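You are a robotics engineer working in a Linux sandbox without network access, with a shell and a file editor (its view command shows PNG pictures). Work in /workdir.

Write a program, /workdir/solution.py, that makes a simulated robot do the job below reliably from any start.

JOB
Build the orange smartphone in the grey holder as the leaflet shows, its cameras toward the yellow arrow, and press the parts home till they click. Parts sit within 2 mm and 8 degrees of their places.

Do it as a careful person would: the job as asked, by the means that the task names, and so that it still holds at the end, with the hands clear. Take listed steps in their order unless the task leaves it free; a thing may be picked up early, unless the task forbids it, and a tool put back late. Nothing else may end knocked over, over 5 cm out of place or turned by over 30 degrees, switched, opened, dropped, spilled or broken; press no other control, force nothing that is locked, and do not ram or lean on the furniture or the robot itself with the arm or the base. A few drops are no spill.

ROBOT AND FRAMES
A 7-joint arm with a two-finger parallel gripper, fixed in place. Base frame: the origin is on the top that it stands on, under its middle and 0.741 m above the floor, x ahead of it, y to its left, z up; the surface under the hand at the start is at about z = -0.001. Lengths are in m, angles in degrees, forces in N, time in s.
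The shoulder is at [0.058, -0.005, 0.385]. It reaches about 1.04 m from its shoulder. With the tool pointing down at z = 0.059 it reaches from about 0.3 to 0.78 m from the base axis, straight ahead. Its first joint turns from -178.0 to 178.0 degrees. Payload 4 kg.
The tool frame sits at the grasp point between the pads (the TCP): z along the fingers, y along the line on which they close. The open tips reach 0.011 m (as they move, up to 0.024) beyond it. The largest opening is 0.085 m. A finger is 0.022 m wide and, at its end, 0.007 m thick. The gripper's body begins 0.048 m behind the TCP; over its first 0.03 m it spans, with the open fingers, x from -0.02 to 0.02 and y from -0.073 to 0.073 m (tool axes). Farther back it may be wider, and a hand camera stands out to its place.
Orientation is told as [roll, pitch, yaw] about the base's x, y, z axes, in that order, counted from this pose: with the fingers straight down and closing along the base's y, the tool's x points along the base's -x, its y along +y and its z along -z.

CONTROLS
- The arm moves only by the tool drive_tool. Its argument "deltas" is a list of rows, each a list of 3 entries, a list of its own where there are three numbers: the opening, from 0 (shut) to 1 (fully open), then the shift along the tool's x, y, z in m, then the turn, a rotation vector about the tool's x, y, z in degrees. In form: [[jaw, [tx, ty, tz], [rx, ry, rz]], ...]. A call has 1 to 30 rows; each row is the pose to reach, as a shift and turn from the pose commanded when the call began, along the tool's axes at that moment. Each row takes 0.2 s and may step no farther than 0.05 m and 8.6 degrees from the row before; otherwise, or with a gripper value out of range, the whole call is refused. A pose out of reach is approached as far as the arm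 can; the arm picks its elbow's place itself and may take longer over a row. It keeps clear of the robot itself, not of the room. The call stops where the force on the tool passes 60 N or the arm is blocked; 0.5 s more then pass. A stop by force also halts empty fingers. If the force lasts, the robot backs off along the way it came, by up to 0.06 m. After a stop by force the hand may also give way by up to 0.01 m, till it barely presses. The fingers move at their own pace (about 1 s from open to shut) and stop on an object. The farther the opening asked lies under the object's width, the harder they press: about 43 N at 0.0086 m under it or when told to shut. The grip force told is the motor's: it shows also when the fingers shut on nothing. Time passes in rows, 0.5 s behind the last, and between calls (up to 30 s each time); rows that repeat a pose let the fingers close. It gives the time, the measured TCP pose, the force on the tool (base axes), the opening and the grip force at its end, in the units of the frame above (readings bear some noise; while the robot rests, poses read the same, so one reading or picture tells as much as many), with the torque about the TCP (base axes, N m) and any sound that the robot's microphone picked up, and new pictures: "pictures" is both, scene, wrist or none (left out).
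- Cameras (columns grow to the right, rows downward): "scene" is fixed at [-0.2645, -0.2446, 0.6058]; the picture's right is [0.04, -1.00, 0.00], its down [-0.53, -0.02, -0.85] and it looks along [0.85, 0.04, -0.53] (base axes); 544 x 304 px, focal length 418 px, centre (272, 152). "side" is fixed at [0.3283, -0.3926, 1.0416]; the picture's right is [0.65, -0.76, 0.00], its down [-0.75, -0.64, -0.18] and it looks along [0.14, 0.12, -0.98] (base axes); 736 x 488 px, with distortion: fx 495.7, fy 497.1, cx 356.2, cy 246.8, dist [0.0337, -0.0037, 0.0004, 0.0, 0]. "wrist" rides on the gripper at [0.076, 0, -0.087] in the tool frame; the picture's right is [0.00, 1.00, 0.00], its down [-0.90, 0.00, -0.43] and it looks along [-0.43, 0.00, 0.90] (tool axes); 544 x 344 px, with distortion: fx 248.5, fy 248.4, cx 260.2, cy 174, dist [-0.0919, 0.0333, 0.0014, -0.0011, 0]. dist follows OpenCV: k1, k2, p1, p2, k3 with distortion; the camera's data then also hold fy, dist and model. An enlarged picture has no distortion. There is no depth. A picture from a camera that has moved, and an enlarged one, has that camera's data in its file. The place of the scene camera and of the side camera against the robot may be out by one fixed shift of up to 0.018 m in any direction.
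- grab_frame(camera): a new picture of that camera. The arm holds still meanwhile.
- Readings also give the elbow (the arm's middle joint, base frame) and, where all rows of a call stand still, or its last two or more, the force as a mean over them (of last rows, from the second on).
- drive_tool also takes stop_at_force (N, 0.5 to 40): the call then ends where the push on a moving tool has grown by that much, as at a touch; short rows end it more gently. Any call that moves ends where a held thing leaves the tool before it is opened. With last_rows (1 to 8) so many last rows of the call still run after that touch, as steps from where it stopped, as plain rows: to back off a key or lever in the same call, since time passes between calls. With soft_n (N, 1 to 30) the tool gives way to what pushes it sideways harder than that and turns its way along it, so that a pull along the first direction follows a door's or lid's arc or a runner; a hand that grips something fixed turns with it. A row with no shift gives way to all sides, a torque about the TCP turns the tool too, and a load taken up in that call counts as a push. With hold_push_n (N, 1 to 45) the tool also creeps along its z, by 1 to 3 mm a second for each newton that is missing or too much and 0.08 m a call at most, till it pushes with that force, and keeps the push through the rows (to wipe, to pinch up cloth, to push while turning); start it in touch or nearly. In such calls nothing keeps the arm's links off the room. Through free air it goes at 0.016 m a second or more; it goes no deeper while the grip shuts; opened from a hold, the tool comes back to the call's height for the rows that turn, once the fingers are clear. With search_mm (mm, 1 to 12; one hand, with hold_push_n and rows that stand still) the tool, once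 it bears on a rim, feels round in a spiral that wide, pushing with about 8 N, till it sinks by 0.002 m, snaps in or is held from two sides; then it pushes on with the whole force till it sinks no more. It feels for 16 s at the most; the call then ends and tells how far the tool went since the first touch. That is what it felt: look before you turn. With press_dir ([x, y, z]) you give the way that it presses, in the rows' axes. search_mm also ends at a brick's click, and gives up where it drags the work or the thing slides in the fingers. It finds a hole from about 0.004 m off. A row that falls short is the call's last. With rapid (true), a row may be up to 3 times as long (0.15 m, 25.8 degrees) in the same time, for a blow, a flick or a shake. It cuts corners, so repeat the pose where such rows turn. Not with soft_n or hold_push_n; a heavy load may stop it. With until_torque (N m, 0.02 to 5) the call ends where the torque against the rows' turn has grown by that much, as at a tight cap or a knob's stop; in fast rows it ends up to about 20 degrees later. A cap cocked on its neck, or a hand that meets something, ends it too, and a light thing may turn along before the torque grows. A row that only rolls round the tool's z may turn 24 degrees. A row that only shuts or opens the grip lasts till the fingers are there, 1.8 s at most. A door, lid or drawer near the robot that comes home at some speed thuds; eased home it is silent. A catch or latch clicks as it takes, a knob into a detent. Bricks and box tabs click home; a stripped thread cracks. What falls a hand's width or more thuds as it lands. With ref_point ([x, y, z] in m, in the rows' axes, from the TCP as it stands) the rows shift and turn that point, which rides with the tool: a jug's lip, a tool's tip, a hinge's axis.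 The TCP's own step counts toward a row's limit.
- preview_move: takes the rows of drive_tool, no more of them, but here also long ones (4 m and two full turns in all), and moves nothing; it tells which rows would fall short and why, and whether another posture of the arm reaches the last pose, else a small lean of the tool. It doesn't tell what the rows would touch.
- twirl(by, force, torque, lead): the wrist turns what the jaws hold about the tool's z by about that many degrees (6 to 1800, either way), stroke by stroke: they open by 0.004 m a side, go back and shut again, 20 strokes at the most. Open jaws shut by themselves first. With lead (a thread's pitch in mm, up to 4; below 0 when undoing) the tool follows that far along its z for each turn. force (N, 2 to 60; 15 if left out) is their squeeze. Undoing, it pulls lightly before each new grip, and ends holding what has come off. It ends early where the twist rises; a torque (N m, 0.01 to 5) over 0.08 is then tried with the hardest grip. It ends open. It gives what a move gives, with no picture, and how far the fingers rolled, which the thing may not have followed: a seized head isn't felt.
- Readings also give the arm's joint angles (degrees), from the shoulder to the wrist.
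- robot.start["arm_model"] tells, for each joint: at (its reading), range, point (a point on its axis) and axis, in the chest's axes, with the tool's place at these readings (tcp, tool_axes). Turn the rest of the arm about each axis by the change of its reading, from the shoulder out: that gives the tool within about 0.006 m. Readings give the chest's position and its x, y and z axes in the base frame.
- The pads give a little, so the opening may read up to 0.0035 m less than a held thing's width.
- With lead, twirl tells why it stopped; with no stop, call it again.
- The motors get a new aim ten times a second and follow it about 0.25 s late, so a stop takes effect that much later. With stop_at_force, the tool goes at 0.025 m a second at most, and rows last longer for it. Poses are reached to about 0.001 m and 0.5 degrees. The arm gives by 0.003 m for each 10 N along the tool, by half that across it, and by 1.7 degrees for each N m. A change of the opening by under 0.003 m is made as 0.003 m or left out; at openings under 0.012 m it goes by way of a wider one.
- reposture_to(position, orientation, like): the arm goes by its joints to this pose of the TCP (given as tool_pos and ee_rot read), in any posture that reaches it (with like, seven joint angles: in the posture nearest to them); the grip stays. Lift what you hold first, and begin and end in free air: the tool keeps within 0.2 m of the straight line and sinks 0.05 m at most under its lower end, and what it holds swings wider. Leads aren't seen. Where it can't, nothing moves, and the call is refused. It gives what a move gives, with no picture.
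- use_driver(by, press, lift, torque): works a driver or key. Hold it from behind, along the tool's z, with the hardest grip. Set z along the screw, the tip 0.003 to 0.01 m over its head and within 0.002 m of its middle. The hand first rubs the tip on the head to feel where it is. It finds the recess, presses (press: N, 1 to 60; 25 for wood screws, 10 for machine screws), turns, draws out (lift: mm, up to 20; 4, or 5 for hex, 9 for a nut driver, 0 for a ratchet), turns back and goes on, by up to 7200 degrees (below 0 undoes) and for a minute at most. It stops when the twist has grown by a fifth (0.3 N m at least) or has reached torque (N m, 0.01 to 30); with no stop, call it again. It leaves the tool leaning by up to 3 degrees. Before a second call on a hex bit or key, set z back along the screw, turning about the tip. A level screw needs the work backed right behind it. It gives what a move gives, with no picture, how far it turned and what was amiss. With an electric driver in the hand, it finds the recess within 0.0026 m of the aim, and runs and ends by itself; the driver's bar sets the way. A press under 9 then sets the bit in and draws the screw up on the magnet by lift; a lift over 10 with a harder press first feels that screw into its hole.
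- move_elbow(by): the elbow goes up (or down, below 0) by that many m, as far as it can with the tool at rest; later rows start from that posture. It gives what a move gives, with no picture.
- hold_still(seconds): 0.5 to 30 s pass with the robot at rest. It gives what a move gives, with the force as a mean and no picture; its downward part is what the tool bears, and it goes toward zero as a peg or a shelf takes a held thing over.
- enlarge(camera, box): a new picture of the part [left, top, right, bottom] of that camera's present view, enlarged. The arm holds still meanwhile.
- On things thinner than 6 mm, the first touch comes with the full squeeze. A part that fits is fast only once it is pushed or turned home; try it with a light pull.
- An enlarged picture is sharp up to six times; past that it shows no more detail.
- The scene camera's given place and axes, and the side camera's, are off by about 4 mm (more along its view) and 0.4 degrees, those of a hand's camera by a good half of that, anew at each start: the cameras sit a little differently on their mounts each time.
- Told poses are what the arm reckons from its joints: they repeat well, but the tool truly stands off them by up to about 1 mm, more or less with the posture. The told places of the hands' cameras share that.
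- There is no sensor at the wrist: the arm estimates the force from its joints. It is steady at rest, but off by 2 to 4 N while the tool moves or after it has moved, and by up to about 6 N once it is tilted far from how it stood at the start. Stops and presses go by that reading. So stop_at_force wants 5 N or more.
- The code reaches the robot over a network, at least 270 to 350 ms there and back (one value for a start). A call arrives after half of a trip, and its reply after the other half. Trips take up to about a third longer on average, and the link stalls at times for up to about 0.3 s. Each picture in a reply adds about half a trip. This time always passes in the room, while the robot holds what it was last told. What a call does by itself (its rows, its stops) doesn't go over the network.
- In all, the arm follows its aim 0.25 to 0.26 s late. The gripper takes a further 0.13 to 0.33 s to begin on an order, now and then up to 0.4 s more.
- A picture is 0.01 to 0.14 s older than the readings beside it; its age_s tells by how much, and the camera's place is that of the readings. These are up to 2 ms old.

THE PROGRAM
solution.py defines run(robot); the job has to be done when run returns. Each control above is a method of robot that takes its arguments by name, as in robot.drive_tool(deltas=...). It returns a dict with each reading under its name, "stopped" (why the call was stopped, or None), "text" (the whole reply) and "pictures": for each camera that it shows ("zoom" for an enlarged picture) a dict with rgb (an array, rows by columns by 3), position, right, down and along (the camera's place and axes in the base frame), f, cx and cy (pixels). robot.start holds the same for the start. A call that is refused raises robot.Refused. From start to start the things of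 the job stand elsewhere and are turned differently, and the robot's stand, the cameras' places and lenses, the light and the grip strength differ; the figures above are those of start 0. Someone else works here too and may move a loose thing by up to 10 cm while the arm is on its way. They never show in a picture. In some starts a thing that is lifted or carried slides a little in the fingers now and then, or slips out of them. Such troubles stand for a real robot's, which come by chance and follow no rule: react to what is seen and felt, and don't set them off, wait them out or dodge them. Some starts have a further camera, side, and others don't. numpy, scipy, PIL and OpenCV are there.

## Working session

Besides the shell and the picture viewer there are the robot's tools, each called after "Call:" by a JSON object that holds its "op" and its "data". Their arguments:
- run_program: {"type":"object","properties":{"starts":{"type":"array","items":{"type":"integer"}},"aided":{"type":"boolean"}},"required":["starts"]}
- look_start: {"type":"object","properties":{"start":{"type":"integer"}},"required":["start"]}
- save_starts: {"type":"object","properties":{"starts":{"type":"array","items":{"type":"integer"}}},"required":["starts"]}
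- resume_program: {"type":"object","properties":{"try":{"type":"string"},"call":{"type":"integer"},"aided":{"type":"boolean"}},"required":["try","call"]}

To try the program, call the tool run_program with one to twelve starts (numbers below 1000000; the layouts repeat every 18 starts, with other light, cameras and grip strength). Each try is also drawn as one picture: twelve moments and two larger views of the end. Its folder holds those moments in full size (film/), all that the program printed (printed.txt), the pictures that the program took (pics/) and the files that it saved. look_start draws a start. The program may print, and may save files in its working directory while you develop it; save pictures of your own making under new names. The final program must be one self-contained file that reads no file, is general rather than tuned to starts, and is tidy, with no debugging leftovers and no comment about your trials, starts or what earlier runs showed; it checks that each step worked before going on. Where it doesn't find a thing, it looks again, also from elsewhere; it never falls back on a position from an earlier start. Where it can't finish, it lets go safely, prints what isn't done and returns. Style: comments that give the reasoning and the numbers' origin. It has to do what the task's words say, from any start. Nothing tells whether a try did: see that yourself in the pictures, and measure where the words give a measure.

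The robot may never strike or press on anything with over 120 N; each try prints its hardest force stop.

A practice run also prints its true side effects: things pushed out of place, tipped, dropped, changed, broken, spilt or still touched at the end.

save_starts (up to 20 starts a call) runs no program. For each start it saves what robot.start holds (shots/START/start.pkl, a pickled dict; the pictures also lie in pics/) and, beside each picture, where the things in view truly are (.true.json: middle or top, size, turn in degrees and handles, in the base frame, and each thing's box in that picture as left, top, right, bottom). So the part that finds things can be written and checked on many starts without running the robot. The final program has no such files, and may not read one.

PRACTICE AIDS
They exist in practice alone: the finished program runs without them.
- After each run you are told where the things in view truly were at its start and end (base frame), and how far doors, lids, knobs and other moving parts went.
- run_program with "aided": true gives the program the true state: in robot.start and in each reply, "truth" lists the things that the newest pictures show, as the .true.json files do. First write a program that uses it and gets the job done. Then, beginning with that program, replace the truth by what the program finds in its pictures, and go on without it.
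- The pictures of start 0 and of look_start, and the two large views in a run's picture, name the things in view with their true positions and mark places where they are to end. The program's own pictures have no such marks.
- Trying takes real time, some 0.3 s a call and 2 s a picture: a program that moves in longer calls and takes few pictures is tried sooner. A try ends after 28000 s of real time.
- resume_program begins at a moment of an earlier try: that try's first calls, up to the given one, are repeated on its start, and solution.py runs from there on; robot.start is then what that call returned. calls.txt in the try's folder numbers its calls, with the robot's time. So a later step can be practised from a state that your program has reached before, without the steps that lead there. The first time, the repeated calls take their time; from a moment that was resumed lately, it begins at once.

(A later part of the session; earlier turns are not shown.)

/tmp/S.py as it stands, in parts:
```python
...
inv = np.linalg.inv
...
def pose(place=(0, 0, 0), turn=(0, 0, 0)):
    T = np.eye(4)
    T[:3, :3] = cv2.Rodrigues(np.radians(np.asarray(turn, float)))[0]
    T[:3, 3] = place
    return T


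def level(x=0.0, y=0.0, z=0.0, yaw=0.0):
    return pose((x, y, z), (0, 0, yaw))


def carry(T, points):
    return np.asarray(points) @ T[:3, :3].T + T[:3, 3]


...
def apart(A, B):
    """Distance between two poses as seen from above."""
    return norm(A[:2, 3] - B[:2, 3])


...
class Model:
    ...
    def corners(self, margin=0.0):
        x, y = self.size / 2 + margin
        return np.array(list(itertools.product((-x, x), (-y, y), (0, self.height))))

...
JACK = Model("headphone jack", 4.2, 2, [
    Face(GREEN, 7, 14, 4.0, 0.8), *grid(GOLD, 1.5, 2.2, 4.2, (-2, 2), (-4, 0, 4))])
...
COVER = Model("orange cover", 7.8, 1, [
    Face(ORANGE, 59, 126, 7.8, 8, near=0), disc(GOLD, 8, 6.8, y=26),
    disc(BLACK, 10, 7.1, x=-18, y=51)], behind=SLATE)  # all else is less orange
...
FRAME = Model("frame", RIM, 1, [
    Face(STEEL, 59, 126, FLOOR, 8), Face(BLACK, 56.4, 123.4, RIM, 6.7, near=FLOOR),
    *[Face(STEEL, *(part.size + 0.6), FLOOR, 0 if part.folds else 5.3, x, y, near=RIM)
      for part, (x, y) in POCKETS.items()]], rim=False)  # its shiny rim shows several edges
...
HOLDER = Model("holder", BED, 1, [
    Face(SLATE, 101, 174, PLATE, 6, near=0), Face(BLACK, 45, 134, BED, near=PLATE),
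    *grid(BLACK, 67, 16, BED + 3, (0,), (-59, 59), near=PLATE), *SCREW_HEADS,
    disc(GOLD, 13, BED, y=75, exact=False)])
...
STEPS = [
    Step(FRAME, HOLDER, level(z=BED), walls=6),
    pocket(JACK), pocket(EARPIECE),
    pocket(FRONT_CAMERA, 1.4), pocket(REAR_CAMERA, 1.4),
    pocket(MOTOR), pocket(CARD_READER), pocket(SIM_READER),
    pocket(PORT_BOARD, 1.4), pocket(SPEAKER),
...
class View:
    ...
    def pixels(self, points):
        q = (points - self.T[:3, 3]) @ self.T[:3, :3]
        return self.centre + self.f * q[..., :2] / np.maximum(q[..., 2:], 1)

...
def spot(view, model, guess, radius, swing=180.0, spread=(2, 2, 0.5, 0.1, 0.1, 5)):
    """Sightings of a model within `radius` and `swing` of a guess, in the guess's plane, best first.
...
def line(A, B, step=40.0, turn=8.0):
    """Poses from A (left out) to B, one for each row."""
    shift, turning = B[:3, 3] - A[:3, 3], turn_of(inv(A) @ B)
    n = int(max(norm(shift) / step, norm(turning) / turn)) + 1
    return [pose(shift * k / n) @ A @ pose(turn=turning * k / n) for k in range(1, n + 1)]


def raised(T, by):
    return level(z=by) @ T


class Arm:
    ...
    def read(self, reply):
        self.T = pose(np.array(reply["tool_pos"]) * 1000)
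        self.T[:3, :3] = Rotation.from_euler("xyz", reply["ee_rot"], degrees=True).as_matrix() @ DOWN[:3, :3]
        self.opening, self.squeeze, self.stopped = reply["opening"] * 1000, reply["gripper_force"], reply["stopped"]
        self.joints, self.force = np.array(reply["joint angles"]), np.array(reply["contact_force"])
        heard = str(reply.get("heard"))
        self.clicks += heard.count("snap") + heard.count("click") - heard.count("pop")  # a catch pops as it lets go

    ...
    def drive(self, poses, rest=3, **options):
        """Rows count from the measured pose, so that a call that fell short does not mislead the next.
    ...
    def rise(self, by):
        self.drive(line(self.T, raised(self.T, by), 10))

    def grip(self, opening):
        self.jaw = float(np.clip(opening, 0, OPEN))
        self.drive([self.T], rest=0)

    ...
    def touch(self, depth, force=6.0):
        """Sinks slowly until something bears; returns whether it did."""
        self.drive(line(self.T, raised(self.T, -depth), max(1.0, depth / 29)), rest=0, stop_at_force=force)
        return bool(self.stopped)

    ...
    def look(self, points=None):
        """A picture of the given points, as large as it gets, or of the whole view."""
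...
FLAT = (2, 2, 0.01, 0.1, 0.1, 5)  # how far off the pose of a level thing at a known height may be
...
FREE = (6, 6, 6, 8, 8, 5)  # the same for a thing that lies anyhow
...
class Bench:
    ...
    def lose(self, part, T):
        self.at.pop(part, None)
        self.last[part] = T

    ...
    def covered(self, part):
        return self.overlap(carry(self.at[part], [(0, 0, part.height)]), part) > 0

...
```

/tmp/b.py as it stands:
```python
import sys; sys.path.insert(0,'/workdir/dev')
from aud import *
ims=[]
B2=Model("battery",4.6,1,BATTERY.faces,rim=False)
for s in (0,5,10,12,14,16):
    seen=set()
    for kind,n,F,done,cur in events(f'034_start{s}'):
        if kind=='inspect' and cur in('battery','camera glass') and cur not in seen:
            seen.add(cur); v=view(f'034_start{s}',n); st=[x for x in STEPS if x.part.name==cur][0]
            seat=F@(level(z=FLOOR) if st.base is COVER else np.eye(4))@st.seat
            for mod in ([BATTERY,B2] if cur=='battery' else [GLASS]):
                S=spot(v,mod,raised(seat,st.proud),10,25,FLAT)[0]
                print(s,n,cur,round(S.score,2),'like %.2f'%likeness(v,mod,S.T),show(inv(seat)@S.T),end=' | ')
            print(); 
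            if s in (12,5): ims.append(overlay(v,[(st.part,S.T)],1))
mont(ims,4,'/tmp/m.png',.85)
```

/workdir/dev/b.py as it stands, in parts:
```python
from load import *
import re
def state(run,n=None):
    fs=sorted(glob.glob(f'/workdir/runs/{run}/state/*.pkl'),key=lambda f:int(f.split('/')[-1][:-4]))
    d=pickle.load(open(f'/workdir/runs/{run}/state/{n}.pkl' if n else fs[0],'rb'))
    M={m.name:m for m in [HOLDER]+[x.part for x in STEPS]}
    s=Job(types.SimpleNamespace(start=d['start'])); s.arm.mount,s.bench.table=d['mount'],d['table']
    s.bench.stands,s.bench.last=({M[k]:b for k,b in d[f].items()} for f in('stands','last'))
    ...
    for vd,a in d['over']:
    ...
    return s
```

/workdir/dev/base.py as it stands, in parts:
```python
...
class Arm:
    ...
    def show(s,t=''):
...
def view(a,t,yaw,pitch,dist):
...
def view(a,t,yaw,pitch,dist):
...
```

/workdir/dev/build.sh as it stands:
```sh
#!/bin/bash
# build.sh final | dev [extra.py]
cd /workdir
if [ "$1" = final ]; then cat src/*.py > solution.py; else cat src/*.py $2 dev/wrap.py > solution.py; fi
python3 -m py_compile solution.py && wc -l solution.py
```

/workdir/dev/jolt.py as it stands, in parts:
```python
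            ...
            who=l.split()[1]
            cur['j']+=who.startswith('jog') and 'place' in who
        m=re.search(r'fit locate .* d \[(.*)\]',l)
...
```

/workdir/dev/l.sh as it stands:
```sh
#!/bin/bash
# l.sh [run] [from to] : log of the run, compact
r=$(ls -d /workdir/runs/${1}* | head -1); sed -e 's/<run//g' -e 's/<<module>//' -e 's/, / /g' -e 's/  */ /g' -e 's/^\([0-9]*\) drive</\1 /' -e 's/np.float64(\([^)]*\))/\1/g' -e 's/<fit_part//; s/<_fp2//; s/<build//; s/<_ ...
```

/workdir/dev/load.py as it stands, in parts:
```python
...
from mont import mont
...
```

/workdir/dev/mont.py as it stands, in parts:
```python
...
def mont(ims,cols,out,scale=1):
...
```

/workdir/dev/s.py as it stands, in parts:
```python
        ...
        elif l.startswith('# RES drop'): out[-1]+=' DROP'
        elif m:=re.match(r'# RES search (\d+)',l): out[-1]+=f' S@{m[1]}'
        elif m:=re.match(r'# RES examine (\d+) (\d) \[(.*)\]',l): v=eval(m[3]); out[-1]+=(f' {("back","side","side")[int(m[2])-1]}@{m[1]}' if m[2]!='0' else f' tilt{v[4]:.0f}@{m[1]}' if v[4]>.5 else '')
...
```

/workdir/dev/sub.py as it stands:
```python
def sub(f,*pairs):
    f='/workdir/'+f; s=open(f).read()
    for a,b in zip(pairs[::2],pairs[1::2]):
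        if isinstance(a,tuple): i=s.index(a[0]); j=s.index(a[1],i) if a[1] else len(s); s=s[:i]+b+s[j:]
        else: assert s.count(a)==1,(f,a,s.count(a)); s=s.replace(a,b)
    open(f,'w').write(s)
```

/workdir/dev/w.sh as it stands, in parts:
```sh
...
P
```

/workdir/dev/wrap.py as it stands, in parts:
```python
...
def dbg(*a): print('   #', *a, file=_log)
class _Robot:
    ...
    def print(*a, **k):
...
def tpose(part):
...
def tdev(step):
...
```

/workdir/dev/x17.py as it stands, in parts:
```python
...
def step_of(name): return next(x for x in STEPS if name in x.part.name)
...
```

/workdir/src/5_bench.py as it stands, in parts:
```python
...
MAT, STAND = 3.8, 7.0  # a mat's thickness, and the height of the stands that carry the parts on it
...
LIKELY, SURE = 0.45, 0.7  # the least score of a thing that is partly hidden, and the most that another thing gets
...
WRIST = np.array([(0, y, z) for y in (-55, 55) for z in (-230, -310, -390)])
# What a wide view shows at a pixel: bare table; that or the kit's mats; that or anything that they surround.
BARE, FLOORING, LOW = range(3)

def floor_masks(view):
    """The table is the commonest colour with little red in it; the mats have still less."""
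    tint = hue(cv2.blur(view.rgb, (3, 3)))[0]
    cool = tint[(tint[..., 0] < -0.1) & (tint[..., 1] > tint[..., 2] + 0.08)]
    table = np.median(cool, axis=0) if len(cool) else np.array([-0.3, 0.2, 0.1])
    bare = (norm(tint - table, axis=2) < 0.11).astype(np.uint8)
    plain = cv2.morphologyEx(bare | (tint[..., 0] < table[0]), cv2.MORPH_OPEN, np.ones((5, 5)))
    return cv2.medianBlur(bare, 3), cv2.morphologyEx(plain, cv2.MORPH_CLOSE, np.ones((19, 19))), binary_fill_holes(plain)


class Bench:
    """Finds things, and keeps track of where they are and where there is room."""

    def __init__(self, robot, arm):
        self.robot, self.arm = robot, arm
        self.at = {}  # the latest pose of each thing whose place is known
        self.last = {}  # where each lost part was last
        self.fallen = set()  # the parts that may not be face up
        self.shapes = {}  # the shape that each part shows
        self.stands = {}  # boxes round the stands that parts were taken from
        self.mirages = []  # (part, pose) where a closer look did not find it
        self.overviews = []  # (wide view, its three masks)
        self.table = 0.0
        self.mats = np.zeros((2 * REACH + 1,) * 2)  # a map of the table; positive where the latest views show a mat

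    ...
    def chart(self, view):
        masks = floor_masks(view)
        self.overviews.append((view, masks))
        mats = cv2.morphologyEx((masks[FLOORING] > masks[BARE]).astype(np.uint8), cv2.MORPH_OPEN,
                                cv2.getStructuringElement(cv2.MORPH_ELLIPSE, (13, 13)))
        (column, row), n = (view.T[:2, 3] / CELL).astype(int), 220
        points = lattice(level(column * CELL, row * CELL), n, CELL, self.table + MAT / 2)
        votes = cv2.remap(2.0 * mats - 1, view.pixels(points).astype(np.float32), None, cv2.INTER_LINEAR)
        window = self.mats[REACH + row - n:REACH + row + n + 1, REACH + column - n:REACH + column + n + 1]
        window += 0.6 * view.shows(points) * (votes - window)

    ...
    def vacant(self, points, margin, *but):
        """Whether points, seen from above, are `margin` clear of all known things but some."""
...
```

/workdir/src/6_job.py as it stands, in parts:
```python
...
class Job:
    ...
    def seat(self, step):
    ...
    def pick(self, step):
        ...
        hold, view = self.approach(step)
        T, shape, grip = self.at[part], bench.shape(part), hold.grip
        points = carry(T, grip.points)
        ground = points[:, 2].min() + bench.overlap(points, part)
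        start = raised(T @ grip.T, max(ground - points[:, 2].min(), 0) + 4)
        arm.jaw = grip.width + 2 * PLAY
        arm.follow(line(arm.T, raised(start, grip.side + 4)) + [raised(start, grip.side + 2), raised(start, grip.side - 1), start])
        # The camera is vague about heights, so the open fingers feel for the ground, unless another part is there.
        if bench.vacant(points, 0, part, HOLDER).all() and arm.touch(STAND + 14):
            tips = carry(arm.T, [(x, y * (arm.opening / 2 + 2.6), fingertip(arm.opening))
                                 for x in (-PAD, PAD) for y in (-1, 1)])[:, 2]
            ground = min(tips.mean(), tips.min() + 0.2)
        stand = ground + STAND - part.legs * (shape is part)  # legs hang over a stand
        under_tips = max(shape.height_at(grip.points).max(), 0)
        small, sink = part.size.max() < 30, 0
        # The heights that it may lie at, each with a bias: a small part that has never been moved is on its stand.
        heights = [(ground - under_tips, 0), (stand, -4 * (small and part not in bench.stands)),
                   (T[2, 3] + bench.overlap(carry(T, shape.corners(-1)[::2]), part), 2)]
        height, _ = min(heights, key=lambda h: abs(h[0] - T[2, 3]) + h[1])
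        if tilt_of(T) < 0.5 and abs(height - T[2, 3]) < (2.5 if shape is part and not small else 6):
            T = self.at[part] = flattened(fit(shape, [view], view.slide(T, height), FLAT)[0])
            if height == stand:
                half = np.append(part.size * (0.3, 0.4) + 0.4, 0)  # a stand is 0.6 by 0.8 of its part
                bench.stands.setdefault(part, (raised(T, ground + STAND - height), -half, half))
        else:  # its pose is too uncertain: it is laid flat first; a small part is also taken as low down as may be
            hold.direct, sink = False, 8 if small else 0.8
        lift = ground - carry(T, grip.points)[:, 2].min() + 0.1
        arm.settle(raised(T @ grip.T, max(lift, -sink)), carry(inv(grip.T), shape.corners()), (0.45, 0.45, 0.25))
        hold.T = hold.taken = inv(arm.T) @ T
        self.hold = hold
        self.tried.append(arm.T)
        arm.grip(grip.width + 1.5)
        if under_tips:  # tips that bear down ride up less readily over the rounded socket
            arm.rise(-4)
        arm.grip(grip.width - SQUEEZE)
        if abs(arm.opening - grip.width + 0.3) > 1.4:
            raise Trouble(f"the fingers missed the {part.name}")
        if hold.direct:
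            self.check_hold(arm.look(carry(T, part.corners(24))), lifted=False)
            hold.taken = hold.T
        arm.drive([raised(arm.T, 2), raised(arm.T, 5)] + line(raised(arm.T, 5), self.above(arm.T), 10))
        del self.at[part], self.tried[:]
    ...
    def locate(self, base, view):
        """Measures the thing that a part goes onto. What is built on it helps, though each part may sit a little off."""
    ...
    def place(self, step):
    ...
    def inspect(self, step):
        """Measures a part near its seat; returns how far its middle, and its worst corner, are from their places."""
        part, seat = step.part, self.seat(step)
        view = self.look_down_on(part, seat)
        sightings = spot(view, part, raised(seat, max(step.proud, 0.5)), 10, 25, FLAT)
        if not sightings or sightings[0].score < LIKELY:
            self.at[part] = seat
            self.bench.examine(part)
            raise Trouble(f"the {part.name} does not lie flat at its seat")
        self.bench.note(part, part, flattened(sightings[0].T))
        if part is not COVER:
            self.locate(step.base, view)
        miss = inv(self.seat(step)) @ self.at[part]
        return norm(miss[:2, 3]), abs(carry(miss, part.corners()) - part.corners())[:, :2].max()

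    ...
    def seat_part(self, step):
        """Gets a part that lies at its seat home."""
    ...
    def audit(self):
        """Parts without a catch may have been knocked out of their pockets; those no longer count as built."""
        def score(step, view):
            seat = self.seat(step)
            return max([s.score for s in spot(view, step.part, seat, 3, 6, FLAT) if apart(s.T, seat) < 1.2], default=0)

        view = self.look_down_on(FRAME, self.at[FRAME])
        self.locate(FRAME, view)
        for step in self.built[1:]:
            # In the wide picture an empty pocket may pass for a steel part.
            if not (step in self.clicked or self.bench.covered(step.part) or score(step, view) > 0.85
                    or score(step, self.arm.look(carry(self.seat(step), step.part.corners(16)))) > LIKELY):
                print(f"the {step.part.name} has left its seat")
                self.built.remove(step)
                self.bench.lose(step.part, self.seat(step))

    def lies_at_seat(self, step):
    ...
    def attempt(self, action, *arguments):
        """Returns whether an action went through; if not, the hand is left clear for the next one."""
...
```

```bash
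cd /workdir && python3 dev/s.py 063 | awk '/start39/,/start47/' | cut -c1-300; python3 dev/s.py 063 | awk '/start48/,/start50/' | cut -c1-400; dev/w.sh 063 3 0.9 39:329 39:333r 48:311 48:326 48:332r 56:678 56:690r 56:698r 56:839
```

```text
063_start39 SURVEY@10[] z0.5 z3.5 SURVEY@141[]
141 frame: (y-90) [.3 -.6 -0] z-1.5
174 DROP earp: (y-90)
185 earpiece: S@192 (y180 s13) z2.3 DRAG S@203 (y180 s3) [.1 -.1 0] z-1.5
231 DROP fron: (y180)
242 front cam: S@247 (y180) [.3 .1 -1] z-0.1 snap@19
277 DROP moto: (y180)
290 vibration: S@294 (y180 s-6) back@296 (y180 s-6 aside'tip0')
310 vibration: (y180 L65 aside'tip-57' d1) back@315 (y180 L65 aside'tip-57' d1)
327 vibration: (y180 d1) !vibration motor is not where it was
330 vibration: !vibration motor is not in sight
426 vibration: !vibration motor is not in sight
529 vibration: !vibration motor is not in sight
618 vibration: !vibration motor is not in sight
716 DROP memo: (y-90)
729 memory ca: S@734 (y180 s6) [-.1 .3 0] z-1.7 !T end VERDICT [] !calls 774 real 1731 cpu 332
063_start47 SURVEY@5[] z1.1 z-5.1 SURVEY@95[] (y90 aside'tip0') !arm stopped in row 1: held thing left tool; comman (y90 aside'tip0') !arm stopped in row 1: held thing left tool; comman (y90 aside'tip0') !arm stopped in row 4: held thing left tool; comman (y90 aside'tip0') !arm stopped in row 1: hel
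063_start48 SURVEY@22[] z-1.1 z-6.5 SURVEY@122[]
122 frame: (y90) [-.5 -.6 0] z-1.5
152 DROP sim: (y90)
166 sim reade: S@173 z0.3 DRAG S@190 (y0 s3) !fingers missed sim reader
199 sim reade: (y0 s6) ~0.8 [.1 -.2 -0] z-1.3
227 DROP jack: (y90 d1)
239 headphone: S@247 (y0 s-9) [.3 .0 0] z-1.7
277 DROP smal: (y90 d1)
288 small shi: S@296 (y90) !frame is not where it was
314 small shi: (y90) !frame is not where it was
329 small shi: !small shield is not in sight
445 small shi: !small shield is not in sight
553 small shi: !small shield is not in sight
669 small shi: !small shield is not in sight
777 small shi: !small shield is not in sight
894 DROP loud: (y-90 s6 L-4)
905 loudspeak: S@913 (y90 s12) back@915 (y90 s12 aside'tip0') !                                                        ^^^^^^^^^^ !calls 916 real 2704 cpu 980
063_start50 SURVEY@22[] z-1.4 z-4.2 SURVEY@108[] (y0 s3) !arm stopped in row 1: held thing left tool; comman (y0 s3) !fingers missed fingerprint sensor (y0 s3) !fingers missed fingerprint sensor (y0 s3) !arm stopped in row 1: held thing left tool; comman (y0 s3) !arm stopped in row 1: held thing left tool; comman (y0 s3) !arm stopped in row 4: held thing left tool; comman (y0 s3) slide2.2 (y0 s3) 
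```

View /tmp/m.png

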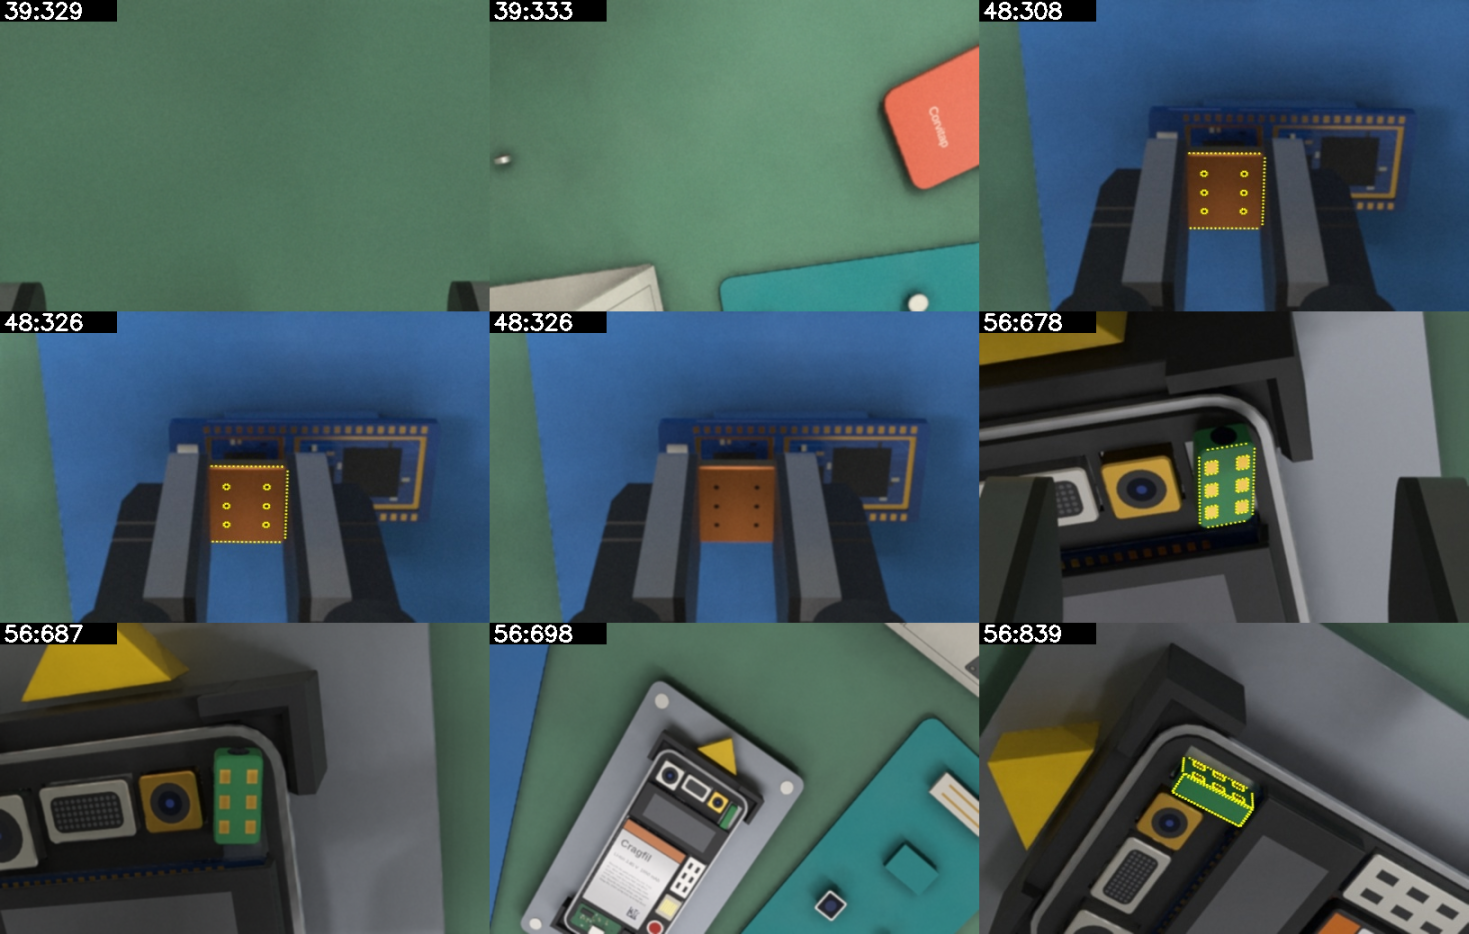

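```bash
cd /workdir && sed -i "s/who.startswith('jog')/'jog' in who/" dev/jolt.py && python3 dev/jolt.py 063 | grep -v DROP
```

```text
frame      jogs  5.6 place .0 .0 .0 .0 .0 .0 .0 .0 .0 .0 | hold .0 .0 .0 .1 .0 .0 .0 .0 .0 .0 | rel .0 .0 .0 .0 .0 .0 .0 .0 .0 .0
earpiece   jogs  3.3 place .0 .7 .0 .0 .0 .1 .0 .2 .1 | hold .0 .0 .0 .0 .0 .0 .0 .0 .0 | rel .6 .3 .5 .4 1.3 .6 .5 .3 .4
front came jogs  5.3 place .1 .4 .0 .3 .0 .3 .0 .1 .1 | hold .0 .0 .0 .0 .0 .0 .0 .0 .0 | rel .5 .0 .5 .1 .1 .1 .2 .5 .4
vibration  jogs  3.6 place .0 .3 .1 .0 .1 .0 .0 .0 | hold .0 .0 .0 .0 .0 .0 .0 .0 | rel .2 .3 .2 .6 .5 .1 .3 .1
memory car jogs  4.2 place .2 .1 .3 .3 .0 .0 .2 .2 .2 | hold .0 .0 .0 .0 .0 .0 .1 .0 .0 | rel .3 .4 .3 .3 .4 .2 .2 .2 .2
sim reader jogs  4.4 place .0 .3 .4 .1 .0 .2 .0 .0 .1 | hold .0 .0 .0 .0 .0 .0 .0 .0 .0 | rel .3 .3 .2 .2 .3 .3 .3 .2 .7
headphone  jogs  5.6 place .0 .0 .4 .6 .4 .0 .0 .1 .4 | hold .0 .0 .0 .0 .0 .1 .0 .0 .0 | rel .8 .1 1.0 .3 .4 .1 .3 .3 .7
small shie jogs  4.0 place .0 .1 .1 .2 .1 .0 .2 | hold .0 .1 .0 .0 .2 .0 .0 | rel .5 .6 .5 .4 .5 .8 .2
loudspeake jogs  4.8 place .2 .1 .0 .1 .3 .2 .0 .0 | hold .0 .0 .0 .0 .0 .0 .0 .0 | rel .4 .6 1.2 .3 .4 .6 .7 .2
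rear camer jogs  3.4 place .1 .0 .2 .0 .0 .2 .0 .2 | hold .0 .0 .0 .0 .0 .0 .0 .0 | rel .2 .5 .4 .7 .1 .5 .4 .3
charging p jogs  4.4 place .2 .1 .2 .3 .2 .5 .0 .0 | hold .1 .1 .0 .1 .0 .1 .1 .0 | rel .5 .2 .3 .4 .9 .4 .1 .5
main board jogs  3.6 place .0 .0 .2 .0 .2 .0 .2 .0 | hold .0 .0 .0 .0 .0 .0 .0 .0 | rel .4 .4 .2 .3 .3 .5 .6 .5
large shie jogs  3.8 place .5 .1 .0 .0 .1 .4 .3 .0 | hold .1 .1 .0 .0 .0 .1 .0 .0 | rel .9 .5 .4 .3 .2 .1 .4 .5
battery    jogs  7.6 place .1 .4 .1 .3 .2 .0 .3 | hold .0 .1 .1 .0 .1 .0 .0 | rel .3 .3 .6 .8 .7 .2 .8
wide brack jogs  7.0 place .1 .2 2.3 .2 .0 .0 .1 | hold .0 .0 .0 .0 .0 .0 .0 | rel .2 1.0 1.3 .5 .1 .5 .6
narrow bra jogs  6.2 place 1.0 .2 .0 .1 .0 .1 | hold .1 .0 .0 .0 .0 .0 | rel 1.2 .4 .8 .3 1.0 .8
orange cov jogs 13.7 place .0 .0 .0 .0 .0 .0 | hold .1 .1 .4 .1 .1 .4 | rel .0 .0 .0 .0 .0 .0
fingerprin jogs  7.5 place .0 .3 .6 .1 .2 .3 | hold .0 .1 .2 .0 .1 .1 | rel .7 1.0 1.1 .4 .4 .3
camera gla jogs  7.0 place .1 .0 .0 .9 .5 .5 | hold .0 .0 .0 .0 .0 .0 | rel .5 .5 .3 .5 .3 .6
```

```bash
cd /workdir && dev/l.sh 063_start50 386 401 | cut -c1-220 | grep -v 'spot\|readings'; grep -h "RES search\|SEQ" runs/063_start50/log.txt runs/063_start47/log.txt | cut -c1-70 | tr '\n' ' ' | sed 's/# RES search//g; s/   */ /g; s/cpu [0-9]*//g' | cut -c1-2500
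```

```text
 # RES search 391 [169.24 -64.35 13.16 -133.29 0.0] cpu 93
 # RES plan fingerprint sensor 0 [169.24 -64.35 13.16 -133.29 0.0] None
392 follow<travel<travel<approach 17 t 741.5 [273.7 -126.9 71.2] [0.2 -0.3 149.7] F [0.4 2.3 0.6] o 85.2 0.1 [-31 43 -1 144 -7 -6 7] 
393 follow<move<travel<travel 7 t 742.6 [268.4 -123.8 71.4] [0.2 -0.3 149.8] F [1.2 1.6 0.2] o 85.2 0.1 [-32 43 -1 145 -7 -8 7] {out of reach approached as far as the arm
394 follow<move<travel<travel 6 t 744.3 [268.2 -122.8 71.2] [0.2 -0.3 149.7] F [0.1 1.4 -0.4] o 85.2 0.1 [-33 43 -3 145 -15 -8 15] {out of reach approached as far as the 
395 follow<move<travel<travel 6 t 745.8 [267.0 -123.4 71.0] [0.2 -0.3 149.7] F [0.7 1.9 -0.3] o 85.2 0.1 [-34 43 -5 145 -23 -9 23] {out of reach approached as far as the 
>>> the arm does not get to its aim
396 follow<move<recover<x_grip 4 t 747.4 [272.8 -125.9 83.4] [0.2 -0.3 149.8] F [0.0 1.9 -1.6] o 85.2 0.0 
 # SEQ 3 8 395!s not get to its aim
 # RES plan fingerprint sensor 0 [169.24 -64.35 13.16 -133.29 0.0] None
397 follow<travel<travel<approach 6 t 749.8 [273.9 -126.2 70.4] [-0.2 -0.1 149.2] F [-0.3 0.9 0.5] o 85.2 0.0 [-34 43 -5 144 -23 -8 23] 
398 follow<move<travel<travel 7 t 751.2 [267.9 -122.4 70.5] [-0.2 -0.1 149.2] F [1.3 0.2 -0.1] o 85.2 0.1 [-38 44 -9 145 -34 -10 34] {out of reach approached as far as th
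399 follow<move<travel<travel 6 t 752.4 [266.6 -122.5 70.7] [-0.1 0.0 149.2] F [1.7 0.3 -0.3] o 85.2 0.1 [-38 44 -10 145 -36 -11 36] {out of reach approached as far as th
400 follow<move<travel<travel 6 t 753.6 [266.7 -122.3 70.5] [-0.2 -0.1 149.2] F [0.5 -0.1 -0.8] o 85.2 0.0 [-39 44 -11 145 -39 -12 39] {out of reach approached as far as 
>>> the arm does not get to its aim
401 follow<move<recover<x_grip 4 t 755.3 [272.9 -125.8 82.2] [-0.1 -0.6 149.2] F [1.8 0.5 -1.1] o 85.2 0.1 
 # SEQ 9 0 400!s not get to its aim
 # RES plan fingerprint sensor 0 [169.24 -64.35 13.16 -133.29 0.0] None
 # SEQ 9 0 128!left # SEQ 1.5 0 137!miss # SEQ 3 4 ok20N0.0 # SEQ 1.5 4 166!miss # SEQ 9 4 ok27N0.0 # SEQ 3 8 ok20N0.0 # SEQ 9 0 209!left # SEQ 1.5 0 218!left # SEQ 3 4 ok20N0.0 # SEQ 1.5 4 249!left # SEQ 9 4 ok30N2.2 # SEQ 3 8 ok19N0.0 # SEQ 9 0 301!left 306 [203.66, -243.67, -1.84, -133.29, 0.0]  # SEQ 1.5 0 308! is not where it was 317 [150.6, -319.77, -1.84, -133.29, 0.0]  # SEQ 3 4 331!left 336 [139.56, -316.67, -1.84, -133.29, 0.0]  # SEQ 1.5 4 349!left # SEQ 9 4 353! is not where it was 391 [169.24, -64.35, 13.16, -133.29, 0.0]  # SEQ 3 8 395!s not get to its aim # SEQ 9 0 400!s not get to its aim # SEQ 1.5 0 405!s not get to its aim # SEQ 3 4 412!s not get to its aim # SEQ 1.5 4 417!s not get to its aim # SEQ 9 4 422!s not get to its aim # SEQ 3 8 427!s not get to its aim # SEQ 9 0 116!left # SEQ 1.5 0 124!left # SEQ 3 4 ok18N0.0 # SEQ 1.5 4 157!left # SEQ 9 4 ok37N0.0 # SEQ 3 8 ok17N0.0 # SEQ 9 0 201!left # SEQ 1.5 0 210!miss # SEQ 3 4 227!miss # SEQ 1.5 4 244!miss # SEQ 9 4 ok36N0.0 # SEQ 3 8 ok23N0.0 # SEQ 9 0 ok38N0.0 # SEQ 1.5 0 310!left # SEQ 3 4 ok23N0.0 # SEQ 1.5 4 348!left # SEQ 9 4 ok34N0.0 # SEQ 3 8 ok20N0.0 # SEQ 9 0 ok34N0.0 # SEQ 1.5 0 415!left # SEQ 3 4 ok18N0.0 # SEQ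 1.5 4 446!left # SEQ 9 4 ok37N0.0 # SEQ 3 8 ok22N0.0 
```

```bash
cd /workdir && python3 - <<'E'
exec(open('dev/sub.py').read())
sub('src/5_bench.py',
'''    plain = cv2.morphologyEx(bare | (tint[..., 0] < table[0]), cv2.MORPH_OPEN, np.ones((5, 5)))
    return cv2.medianBlur(bare, 3), cv2.morphologyEx(plain, cv2.MORPH_CLOSE, np.ones((19, 19))), binary_fill_holes(plain)
''',
'''    plain = cv2.morphologyEx(bare | (tint[..., 0] < table[0]), cv2.MORPH_OPEN, np.ones((5, 5)))
    # A loose part may have a mat's colour, but it covers less than 900 pixels.
    _, patches, stats, _ = cv2.connectedComponentsWithStats(cv2.morphologyEx(plain & ~bare, cv2.MORPH_OPEN, np.ones((5, 5))))
    mats = ((patches > 0) & (stats[patches, cv2.CC_STAT_AREA] > 900)).astype(np.uint8)
    mats, flooring = (cv2.morphologyEx(mask, cv2.MORPH_CLOSE, np.ones((19, 19))) for mask in (mats, plain))
    return cv2.medianBlur(bare, 3), mats & ~cv2.medianBlur(bare, 5), flooring, binary_fill_holes(plain)
''',
'''bare table; that or the kit's mats; that or anything that they surround.
BARE, FLOORING, LOW = range(3)''','''bare table; one of the kit's mats; either; either, or anything that they surround.
BARE, MATS, FLOORING, LOW = range(4)''',
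'its three masks','its masks',
'''        mats = cv2.morphologyEx((masks[FLOORING] > masks[BARE]).astype(np.uint8), cv2.MORPH_OPEN,
                                cv2.getStructuringElement(cv2.MORPH_ELLIPSE, (13, 13)))
''','',
'2.0 * mats - 1','2.0 * masks[MATS] - 1')
E
cat > /tmp/a.py <<'E'
from b import *
ims=[]
for st in (39,47,48,50,56,57,58,59,60,61,62,63):
    run=f'063_start{st}'
    ns=[int(l.split()[0]) for l in open(f'/workdir/runs/{run}/log.txt') if l[0].isdigit() and 'look' in l.split()[1] and 'oversee' in l.split()[1]]
    s=state('063_start58'); s.bench.mats[:]=0; s.bench.overviews=[]
    for n in ns[:22]: s.bench.chart(view(run,n))
    m=(s.bench.mats>0).astype(np.uint8)*255; r,c=np.array(np.nonzero(m)).mean(1).astype(int)
    ims.append(cv2.cvtColor(m[r-230:r+230,c-230:c+230],cv2.COLOR_GRAY2BGR))
mont(ims,6,'/tmp/m.png',.5)
E
cd dev; rm /tmp/m.png; python3 - < /tmp/a.py
```

```text
(no output)
```

View /tmp/m.png

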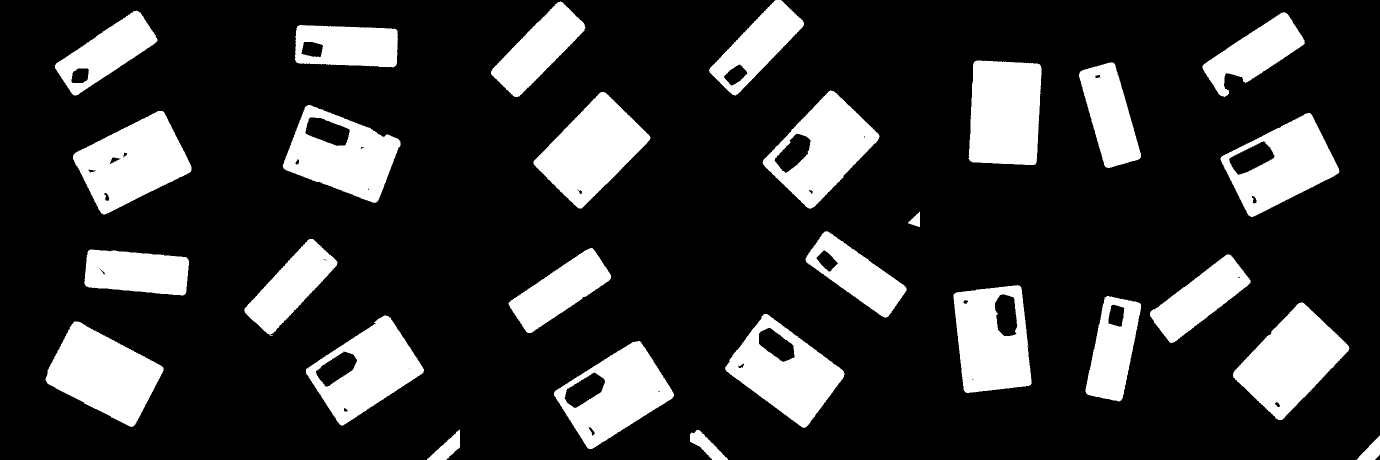

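```bash
cd /workdir && python3 - <<'E'
exec(open('dev/sub.py').read())
sub('src/5_bench.py','mats & ~cv2.medianBlur(bare, 5), flooring','binary_fill_holes(mats & ~bare), flooring')
sub('src/6_job.py',
'''        if bench.vacant(points, 0, part, HOLDER).all() and arm.touch(STAND + 14):
''','''        felt = bench.vacant(points, 0, part, HOLDER).all() and arm.touch(STAND + 14)
        if felt:
''',
'''shape.corners(-1)[::2]), part), 2)]''','''shape.corners(-1)[::2]), part), 2 + 4 * (len(self.tried) % 2))]''',
'''        if under_tips:  # tips that bear down ride up less readily over the rounded socket
''','''        # Tips that bear on the ground ride up less readily over a thin disc, or over the port's rounded socket.
        if under_tips or felt and lift > -0.3 and not part.folds and height != stand and grip.lean < 30:
''',
'''        if not sightings or sightings[0].score < LIKELY:
            self.at[part] = seat
''','''        if not sightings or sightings[0].score < (SURE if part in self.bench.fallen else LIKELY):
            self.at[part] = seat
''')
E
sed -n '/^def spot/,/^def shows_face/p' src/3_vision.py
```

```text
def spot(view, model, guess, radius, swing=180.0, spread=(2, 2, 0.5, 0.1, 0.1, 5)):
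    """Sightings of a model within `radius` and `swing` of a guess, in the guess's plane, best first.

    Edge directions propose places whatever lies behind; fitted edges and colours then score them.
    A wide search is made on a coarse grid first.
    """
    eye, top, coarse = view.T[:3, 3], np.median(model.edges[:, 5]), radius > 30
    size = np.sqrt(model.size.prod())
    cell = max(size / 30 + 0.4 if coarse else size / 45, 0.25, 0.8 * view.grain(guess[:3, 3]))
    half = int(norm(model.size) / 2 / cell) + 3
    n = int(radius / cell) + half
    ticks = np.arange(-n, n + 1) * cell
    field = edge_directions(view, lattice(guess, n, cell, top), cell)
    swing = min(swing, 180 / model.folds) if model.folds else 0
    yaws = np.linspace(-swing, swing, 2 * int(np.radians(swing) * half / 1.7 + 1) + 1) if swing > 3 else [0]
    scores = []
    for yaw in yaws:
        turn = level(yaw=yaw)
        edge, normal = (carry(turn, v[model.widths > 2 * cell]) for v in edges_of(model, guess @ turn, eye))
        ray = carry(inv(guess), eye) - edge
        edge = edge + ray * (top - edge[:, 2:]) / ray[:, 2:]
        column, row = np.clip(np.round(edge[:, :2] / cell).astype(int) + half, 0, 2 * half).T
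        pattern = np.zeros((2 * half + 1, 2 * half + 1, 2), np.float32)
        np.add.at(pattern, (row, column), np.c_[normal[:, 0] ** 2 - normal[:, 1] ** 2, 2 * normal[:, 0] * normal[:, 1]])
        scores.append(cv2.matchTemplate(field, pattern / len(edge), cv2.TM_CCORR))
    scores = np.array(scores)
    best, ranked = scores.max(0), []
    peaks = np.argwhere((best > 0.15) & (best == cv2.dilate(best, np.ones((5, 5)))))
    for r, c in sorted(peaks, key=lambda peak: -best[tuple(peak)])[:25]:
        # Edges hardly tell a thing from itself turned end for end; its colours do.
        for reverse in (0, 180) if swing == 180 else (0,):
            T = guess @ level(ticks[c + half], ticks[r + half], 0, yaws[scores[:, r, c].argmax()] + reverse)
            ranked.append(Sighting(best[r, c] * likeness(view, model, T), T, model))
    sightings = []
    for candidate in sorted(ranked, key=lambda s: -s.score)[:3]:
        if candidate.score > 0.08 and coarse:
            sightings += spot(view, model, candidate.T, min(3 * cell, 30), 8, spread)[:1]
        elif candidate.score > 0.08 and not any(s.score > 0.9 for s in sightings):
            T, share = fit(model, [view], candidate.T, spread, 2 * cell)
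            sightings.append(Sighting(share * likeness(view, model, T), T, model))
    return sorted(sightings, key=lambda s: -s.score)


def blobs(view, part, middle, half):
    """Poses of patches that stand out from what is round them and could be the part, seen from any side."""
    cell = max(part.size.min() / 15, 1)
    points = lattice(middle, int(half / cell), cell)
    flat = np.clip((laid_flat(view, points, cell) - 3.1) * 100, 0, 255).astype(np.uint8)
    odd = (norm(flat - cv2.medianBlur(flat, 45).astype(float), axis=2) > 45) & view.shows(points)
    odd = cv2.morphologyEx(odd.astype(np.uint8), cv2.MORPH_OPEN, np.ones((3, 3)))  # drops thin shadows
    _, _, sizes, centres = cv2.connectedComponentsWithStats(odd)
    return [pose(points[round(row), round(column)] - middle[:3, 3]) @ middle
            for (column, row), area in zip(centres[1:], sizes[1:, cv2.CC_STAT_AREA] * cell ** 2)
            if 0.7 * part.size.min() * part.height < area < 3 * part.size.prod()]


def shows_face(view, part, T):
```

```bash
cd /workdir && python3 - <<'E'
exec(open('dev/sub.py').read())
sub('src/6_job.py','(SURE if part in self.bench.fallen else LIKELY)','LIKELY')
E
cd dev; python3 - <<'E'
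from b import *
s=state('063_start56',642); step=STEPS[1]; seat=s.seat(step)
for n in (640,642,678,687,839):
    v=view('063_start56',n)
    print(n,[(round(x.score,2),show(inv(seat)@x.T)) for x in spot(v,JACK,raised(seat,.5),10,25,FLAT)[:1]],[(round(x.score,2),show(inv(seat)@x.T)) for x in spot(v,JACK,raised(seat,.5),10,25,FREE)[:1]])
E
grep -c 'look<audit' ../runs/063_start{57,59,60,61,62,63}/log.txt
```

```text
640 [(np.float64(0.75), array([  0.9,   2.7,   0.5, -11. ,   0. ]))] [(np.float64(0.73), array([  0.6,   2.6,   2.1, -10.8,   2.3]))]
642 [] []
678 [(np.float64(0.49), array([  0.8,   2. ,   0.5, -10.3,   0. ]))] [(np.float64(0.94), array([  0.1,   3.5,   1.4, -10.7,  14.9]))]
687 [(np.float64(0.78), array([ 0.9,  2.7,  0.5, -9.4,  0. ]))] [(np.float64(1.0), array([  0.5,   3.9,   2.5, -10.9,  15.3]))]
839 [(np.float64(0.26), array([-1.1,  0.4,  0.5,  6.8,  0. ]))] [(np.float64(0.27), array([-4.1, -2.3, -5.6,  9.4, 10. ]))]
../runs/063_start57/log.txt:0
../runs/063_start59/log.txt:0
../runs/063_start60/log.txt:0
../runs/063_start61/log.txt:0
../runs/063_start62/log.txt:0
../runs/063_start63/log.txt:0
```

```bash
cd /workdir && python3 - <<'E'
exec(open('dev/sub.py').read())
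sub('src/6_job.py',
'''may have been knocked out of their pockets; those no longer count as built."""''','''may have been jolted out of their pockets; any that look so are seated again."""''',
'''        for step in self.built[1:]:
            # In the wide picture an empty pocket may pass for a steel part.
            if not (step in self.clicked or self.bench.covered(step.part) or score(step, view) > 0.85
                    or score(step, self.arm.look(carry(self.seat(step), step.part.corners(16)))) > LIKELY):
                print(f"the {step.part.name} has left its seat")
                self.built.remove(step)
                self.bench.lose(step.part, self.seat(step))
''','''        loose = [step for step in STEPS[:0:-1]
                 if step in self.built and step not in self.clicked and not self.bench.covered(step.part)]
        # A part that leans on its pocket's wall may look right from above, so before the cover goes on all are felt.
        if any(step not in self.built for step in STEPS if COVER not in (step.part, step.base)):
            # In the wide picture an empty pocket may pass for a steel part.
            loose = [step for step in loose if score(step, view) < 0.85
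                     and score(step, self.arm.look(carry(self.seat(step), step.part.corners(16)))) < LIKELY]
        for step in loose:
            self.built.remove(step)
            self.seat_part(step)
''')
E
cat >> dev/x17.py <<'E'

def x_guide(job, names):
    arm, bench = job.arm, job.bench
    while not job.built: job.attempt(job.fit_part, STEPS[0])
    let = job.let_go
    for name, heights in names:
        step = step_of(name)
        def let_go():
            T0 = arm.T; seat = job.seat(step); h0 = (T0 @ job.hold.T)[2, 3] - seat[2, 3]; out = []
            for h in heights if apart(T0, seat) < 40 else ():
                base = raised(T0, h - h0); P = []
                arm.drive([raised(base, 2)] * 2 + [base])
                for s in (1, -1, 1, -1):
                    there = pose(seat[:3, 0] * 2.0 * s) @ base; there[2, 3] = arm.T[2, 3]; there[:3, :3] = arm.T[:3, :3]
                    arm.drive(line(arm.T, there, 1)); P.append(carry(inv(seat), tpose(FRAME)[0][:3, 3])[0])
                out.append('%.1f:%.1f' % ((arm.T @ job.hold.T)[2, 3] - seat[2, 3], (P[0] - P[1] + P[2] - P[3]) / 2))
            dbg('TEST', name, *out)
            job.let_go = let; arm.rise(10); job.locate(FRAME, arm.look(carry(job.at[FRAME], FRAME.corners(3)))) if step.part is not COVER and step.base is not COVER else 0; job.place(step)
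        job.let_go = let_go
        for k in range(4):
            job.attempt(job.fit_part, step)
            if step in job.built: break

def x_jack(job, names, offsets):
    arm, bench = job.arm, job.bench
    jack = step_of('jack'); seat0 = jack.seat
    while not job.built: job.attempt(job.fit_part, STEPS[0])
    for dx, dy, yaw in offsets:
        if jack in job.built: job.built.remove(jack)
        jack.seat = level(dx, dy, 0.5) @ seat0 @ level(yaw=yaw)
        ok = job.attempt(lambda: (job.pick(jack), job.place(jack)))
        jack.seat = seat0; dbg('TEST before', dx, dy, yaw, tdev(jack)); job.attempt(job.seat_part, jack); dbg('TEST after', _N[0], jack in job.built, tdev(jack))
        for k in range(5):
            if jack in job.built: break
            job.attempt(job.fit_part, jack)
E
cat > dev/cfg.json <<'E'
{"tries":10,"real":1500,"calls":1500,"groups":{
"3":["guide",[["cover",[12,10,9,8,7,6,5,4,3]],["sensor",[6,5,4,3,2.6]],["glass",[6,5,4,3,2.6]]]],
"5":["guide",[["main board",[7,6,5,4,3.3]],["large shield",[6,5,4,3.5,3,2.6]],["small shield",[6,5,4,3.5,3,2.6]],["cover",[12,10,9,8,7,6,5,4,3]]]],
"9":["guide",[["rear",[7,6,5,4,3,2.2]],["front",[7,6,5,4,3,2.2]],["port",[7,6,5,4,3.3]],["battery",[7,6,5,4,3,2.2]]]],
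"14":["guide",[["wide",[7,6,5,4,3,2.2]],["narrow",[7,6,5,4,3,2.2]]]],
"6":["jack",[],[[1.2,0,0],[-1.2,0,0],[0.6,3,-10],[2.2,0,0],[-2.2,0,5],[0,-3,8],[1.6,1,0],[-1.6,0,0]]],
"50":["grip","sensor",[[9,0]],14],
"47":["grip","small shield",[[9,0],[9,4]],8],
"49":["grip","glass",[[9,0],[9,4]],8],
"51":["grip","motor",[[9,0]],12],
"48":["grip","large shield",[[9,0],[9,4]],8]}}
E
dev/build.sh dev dev/x17.py
```

```text
2005 solution.py
```

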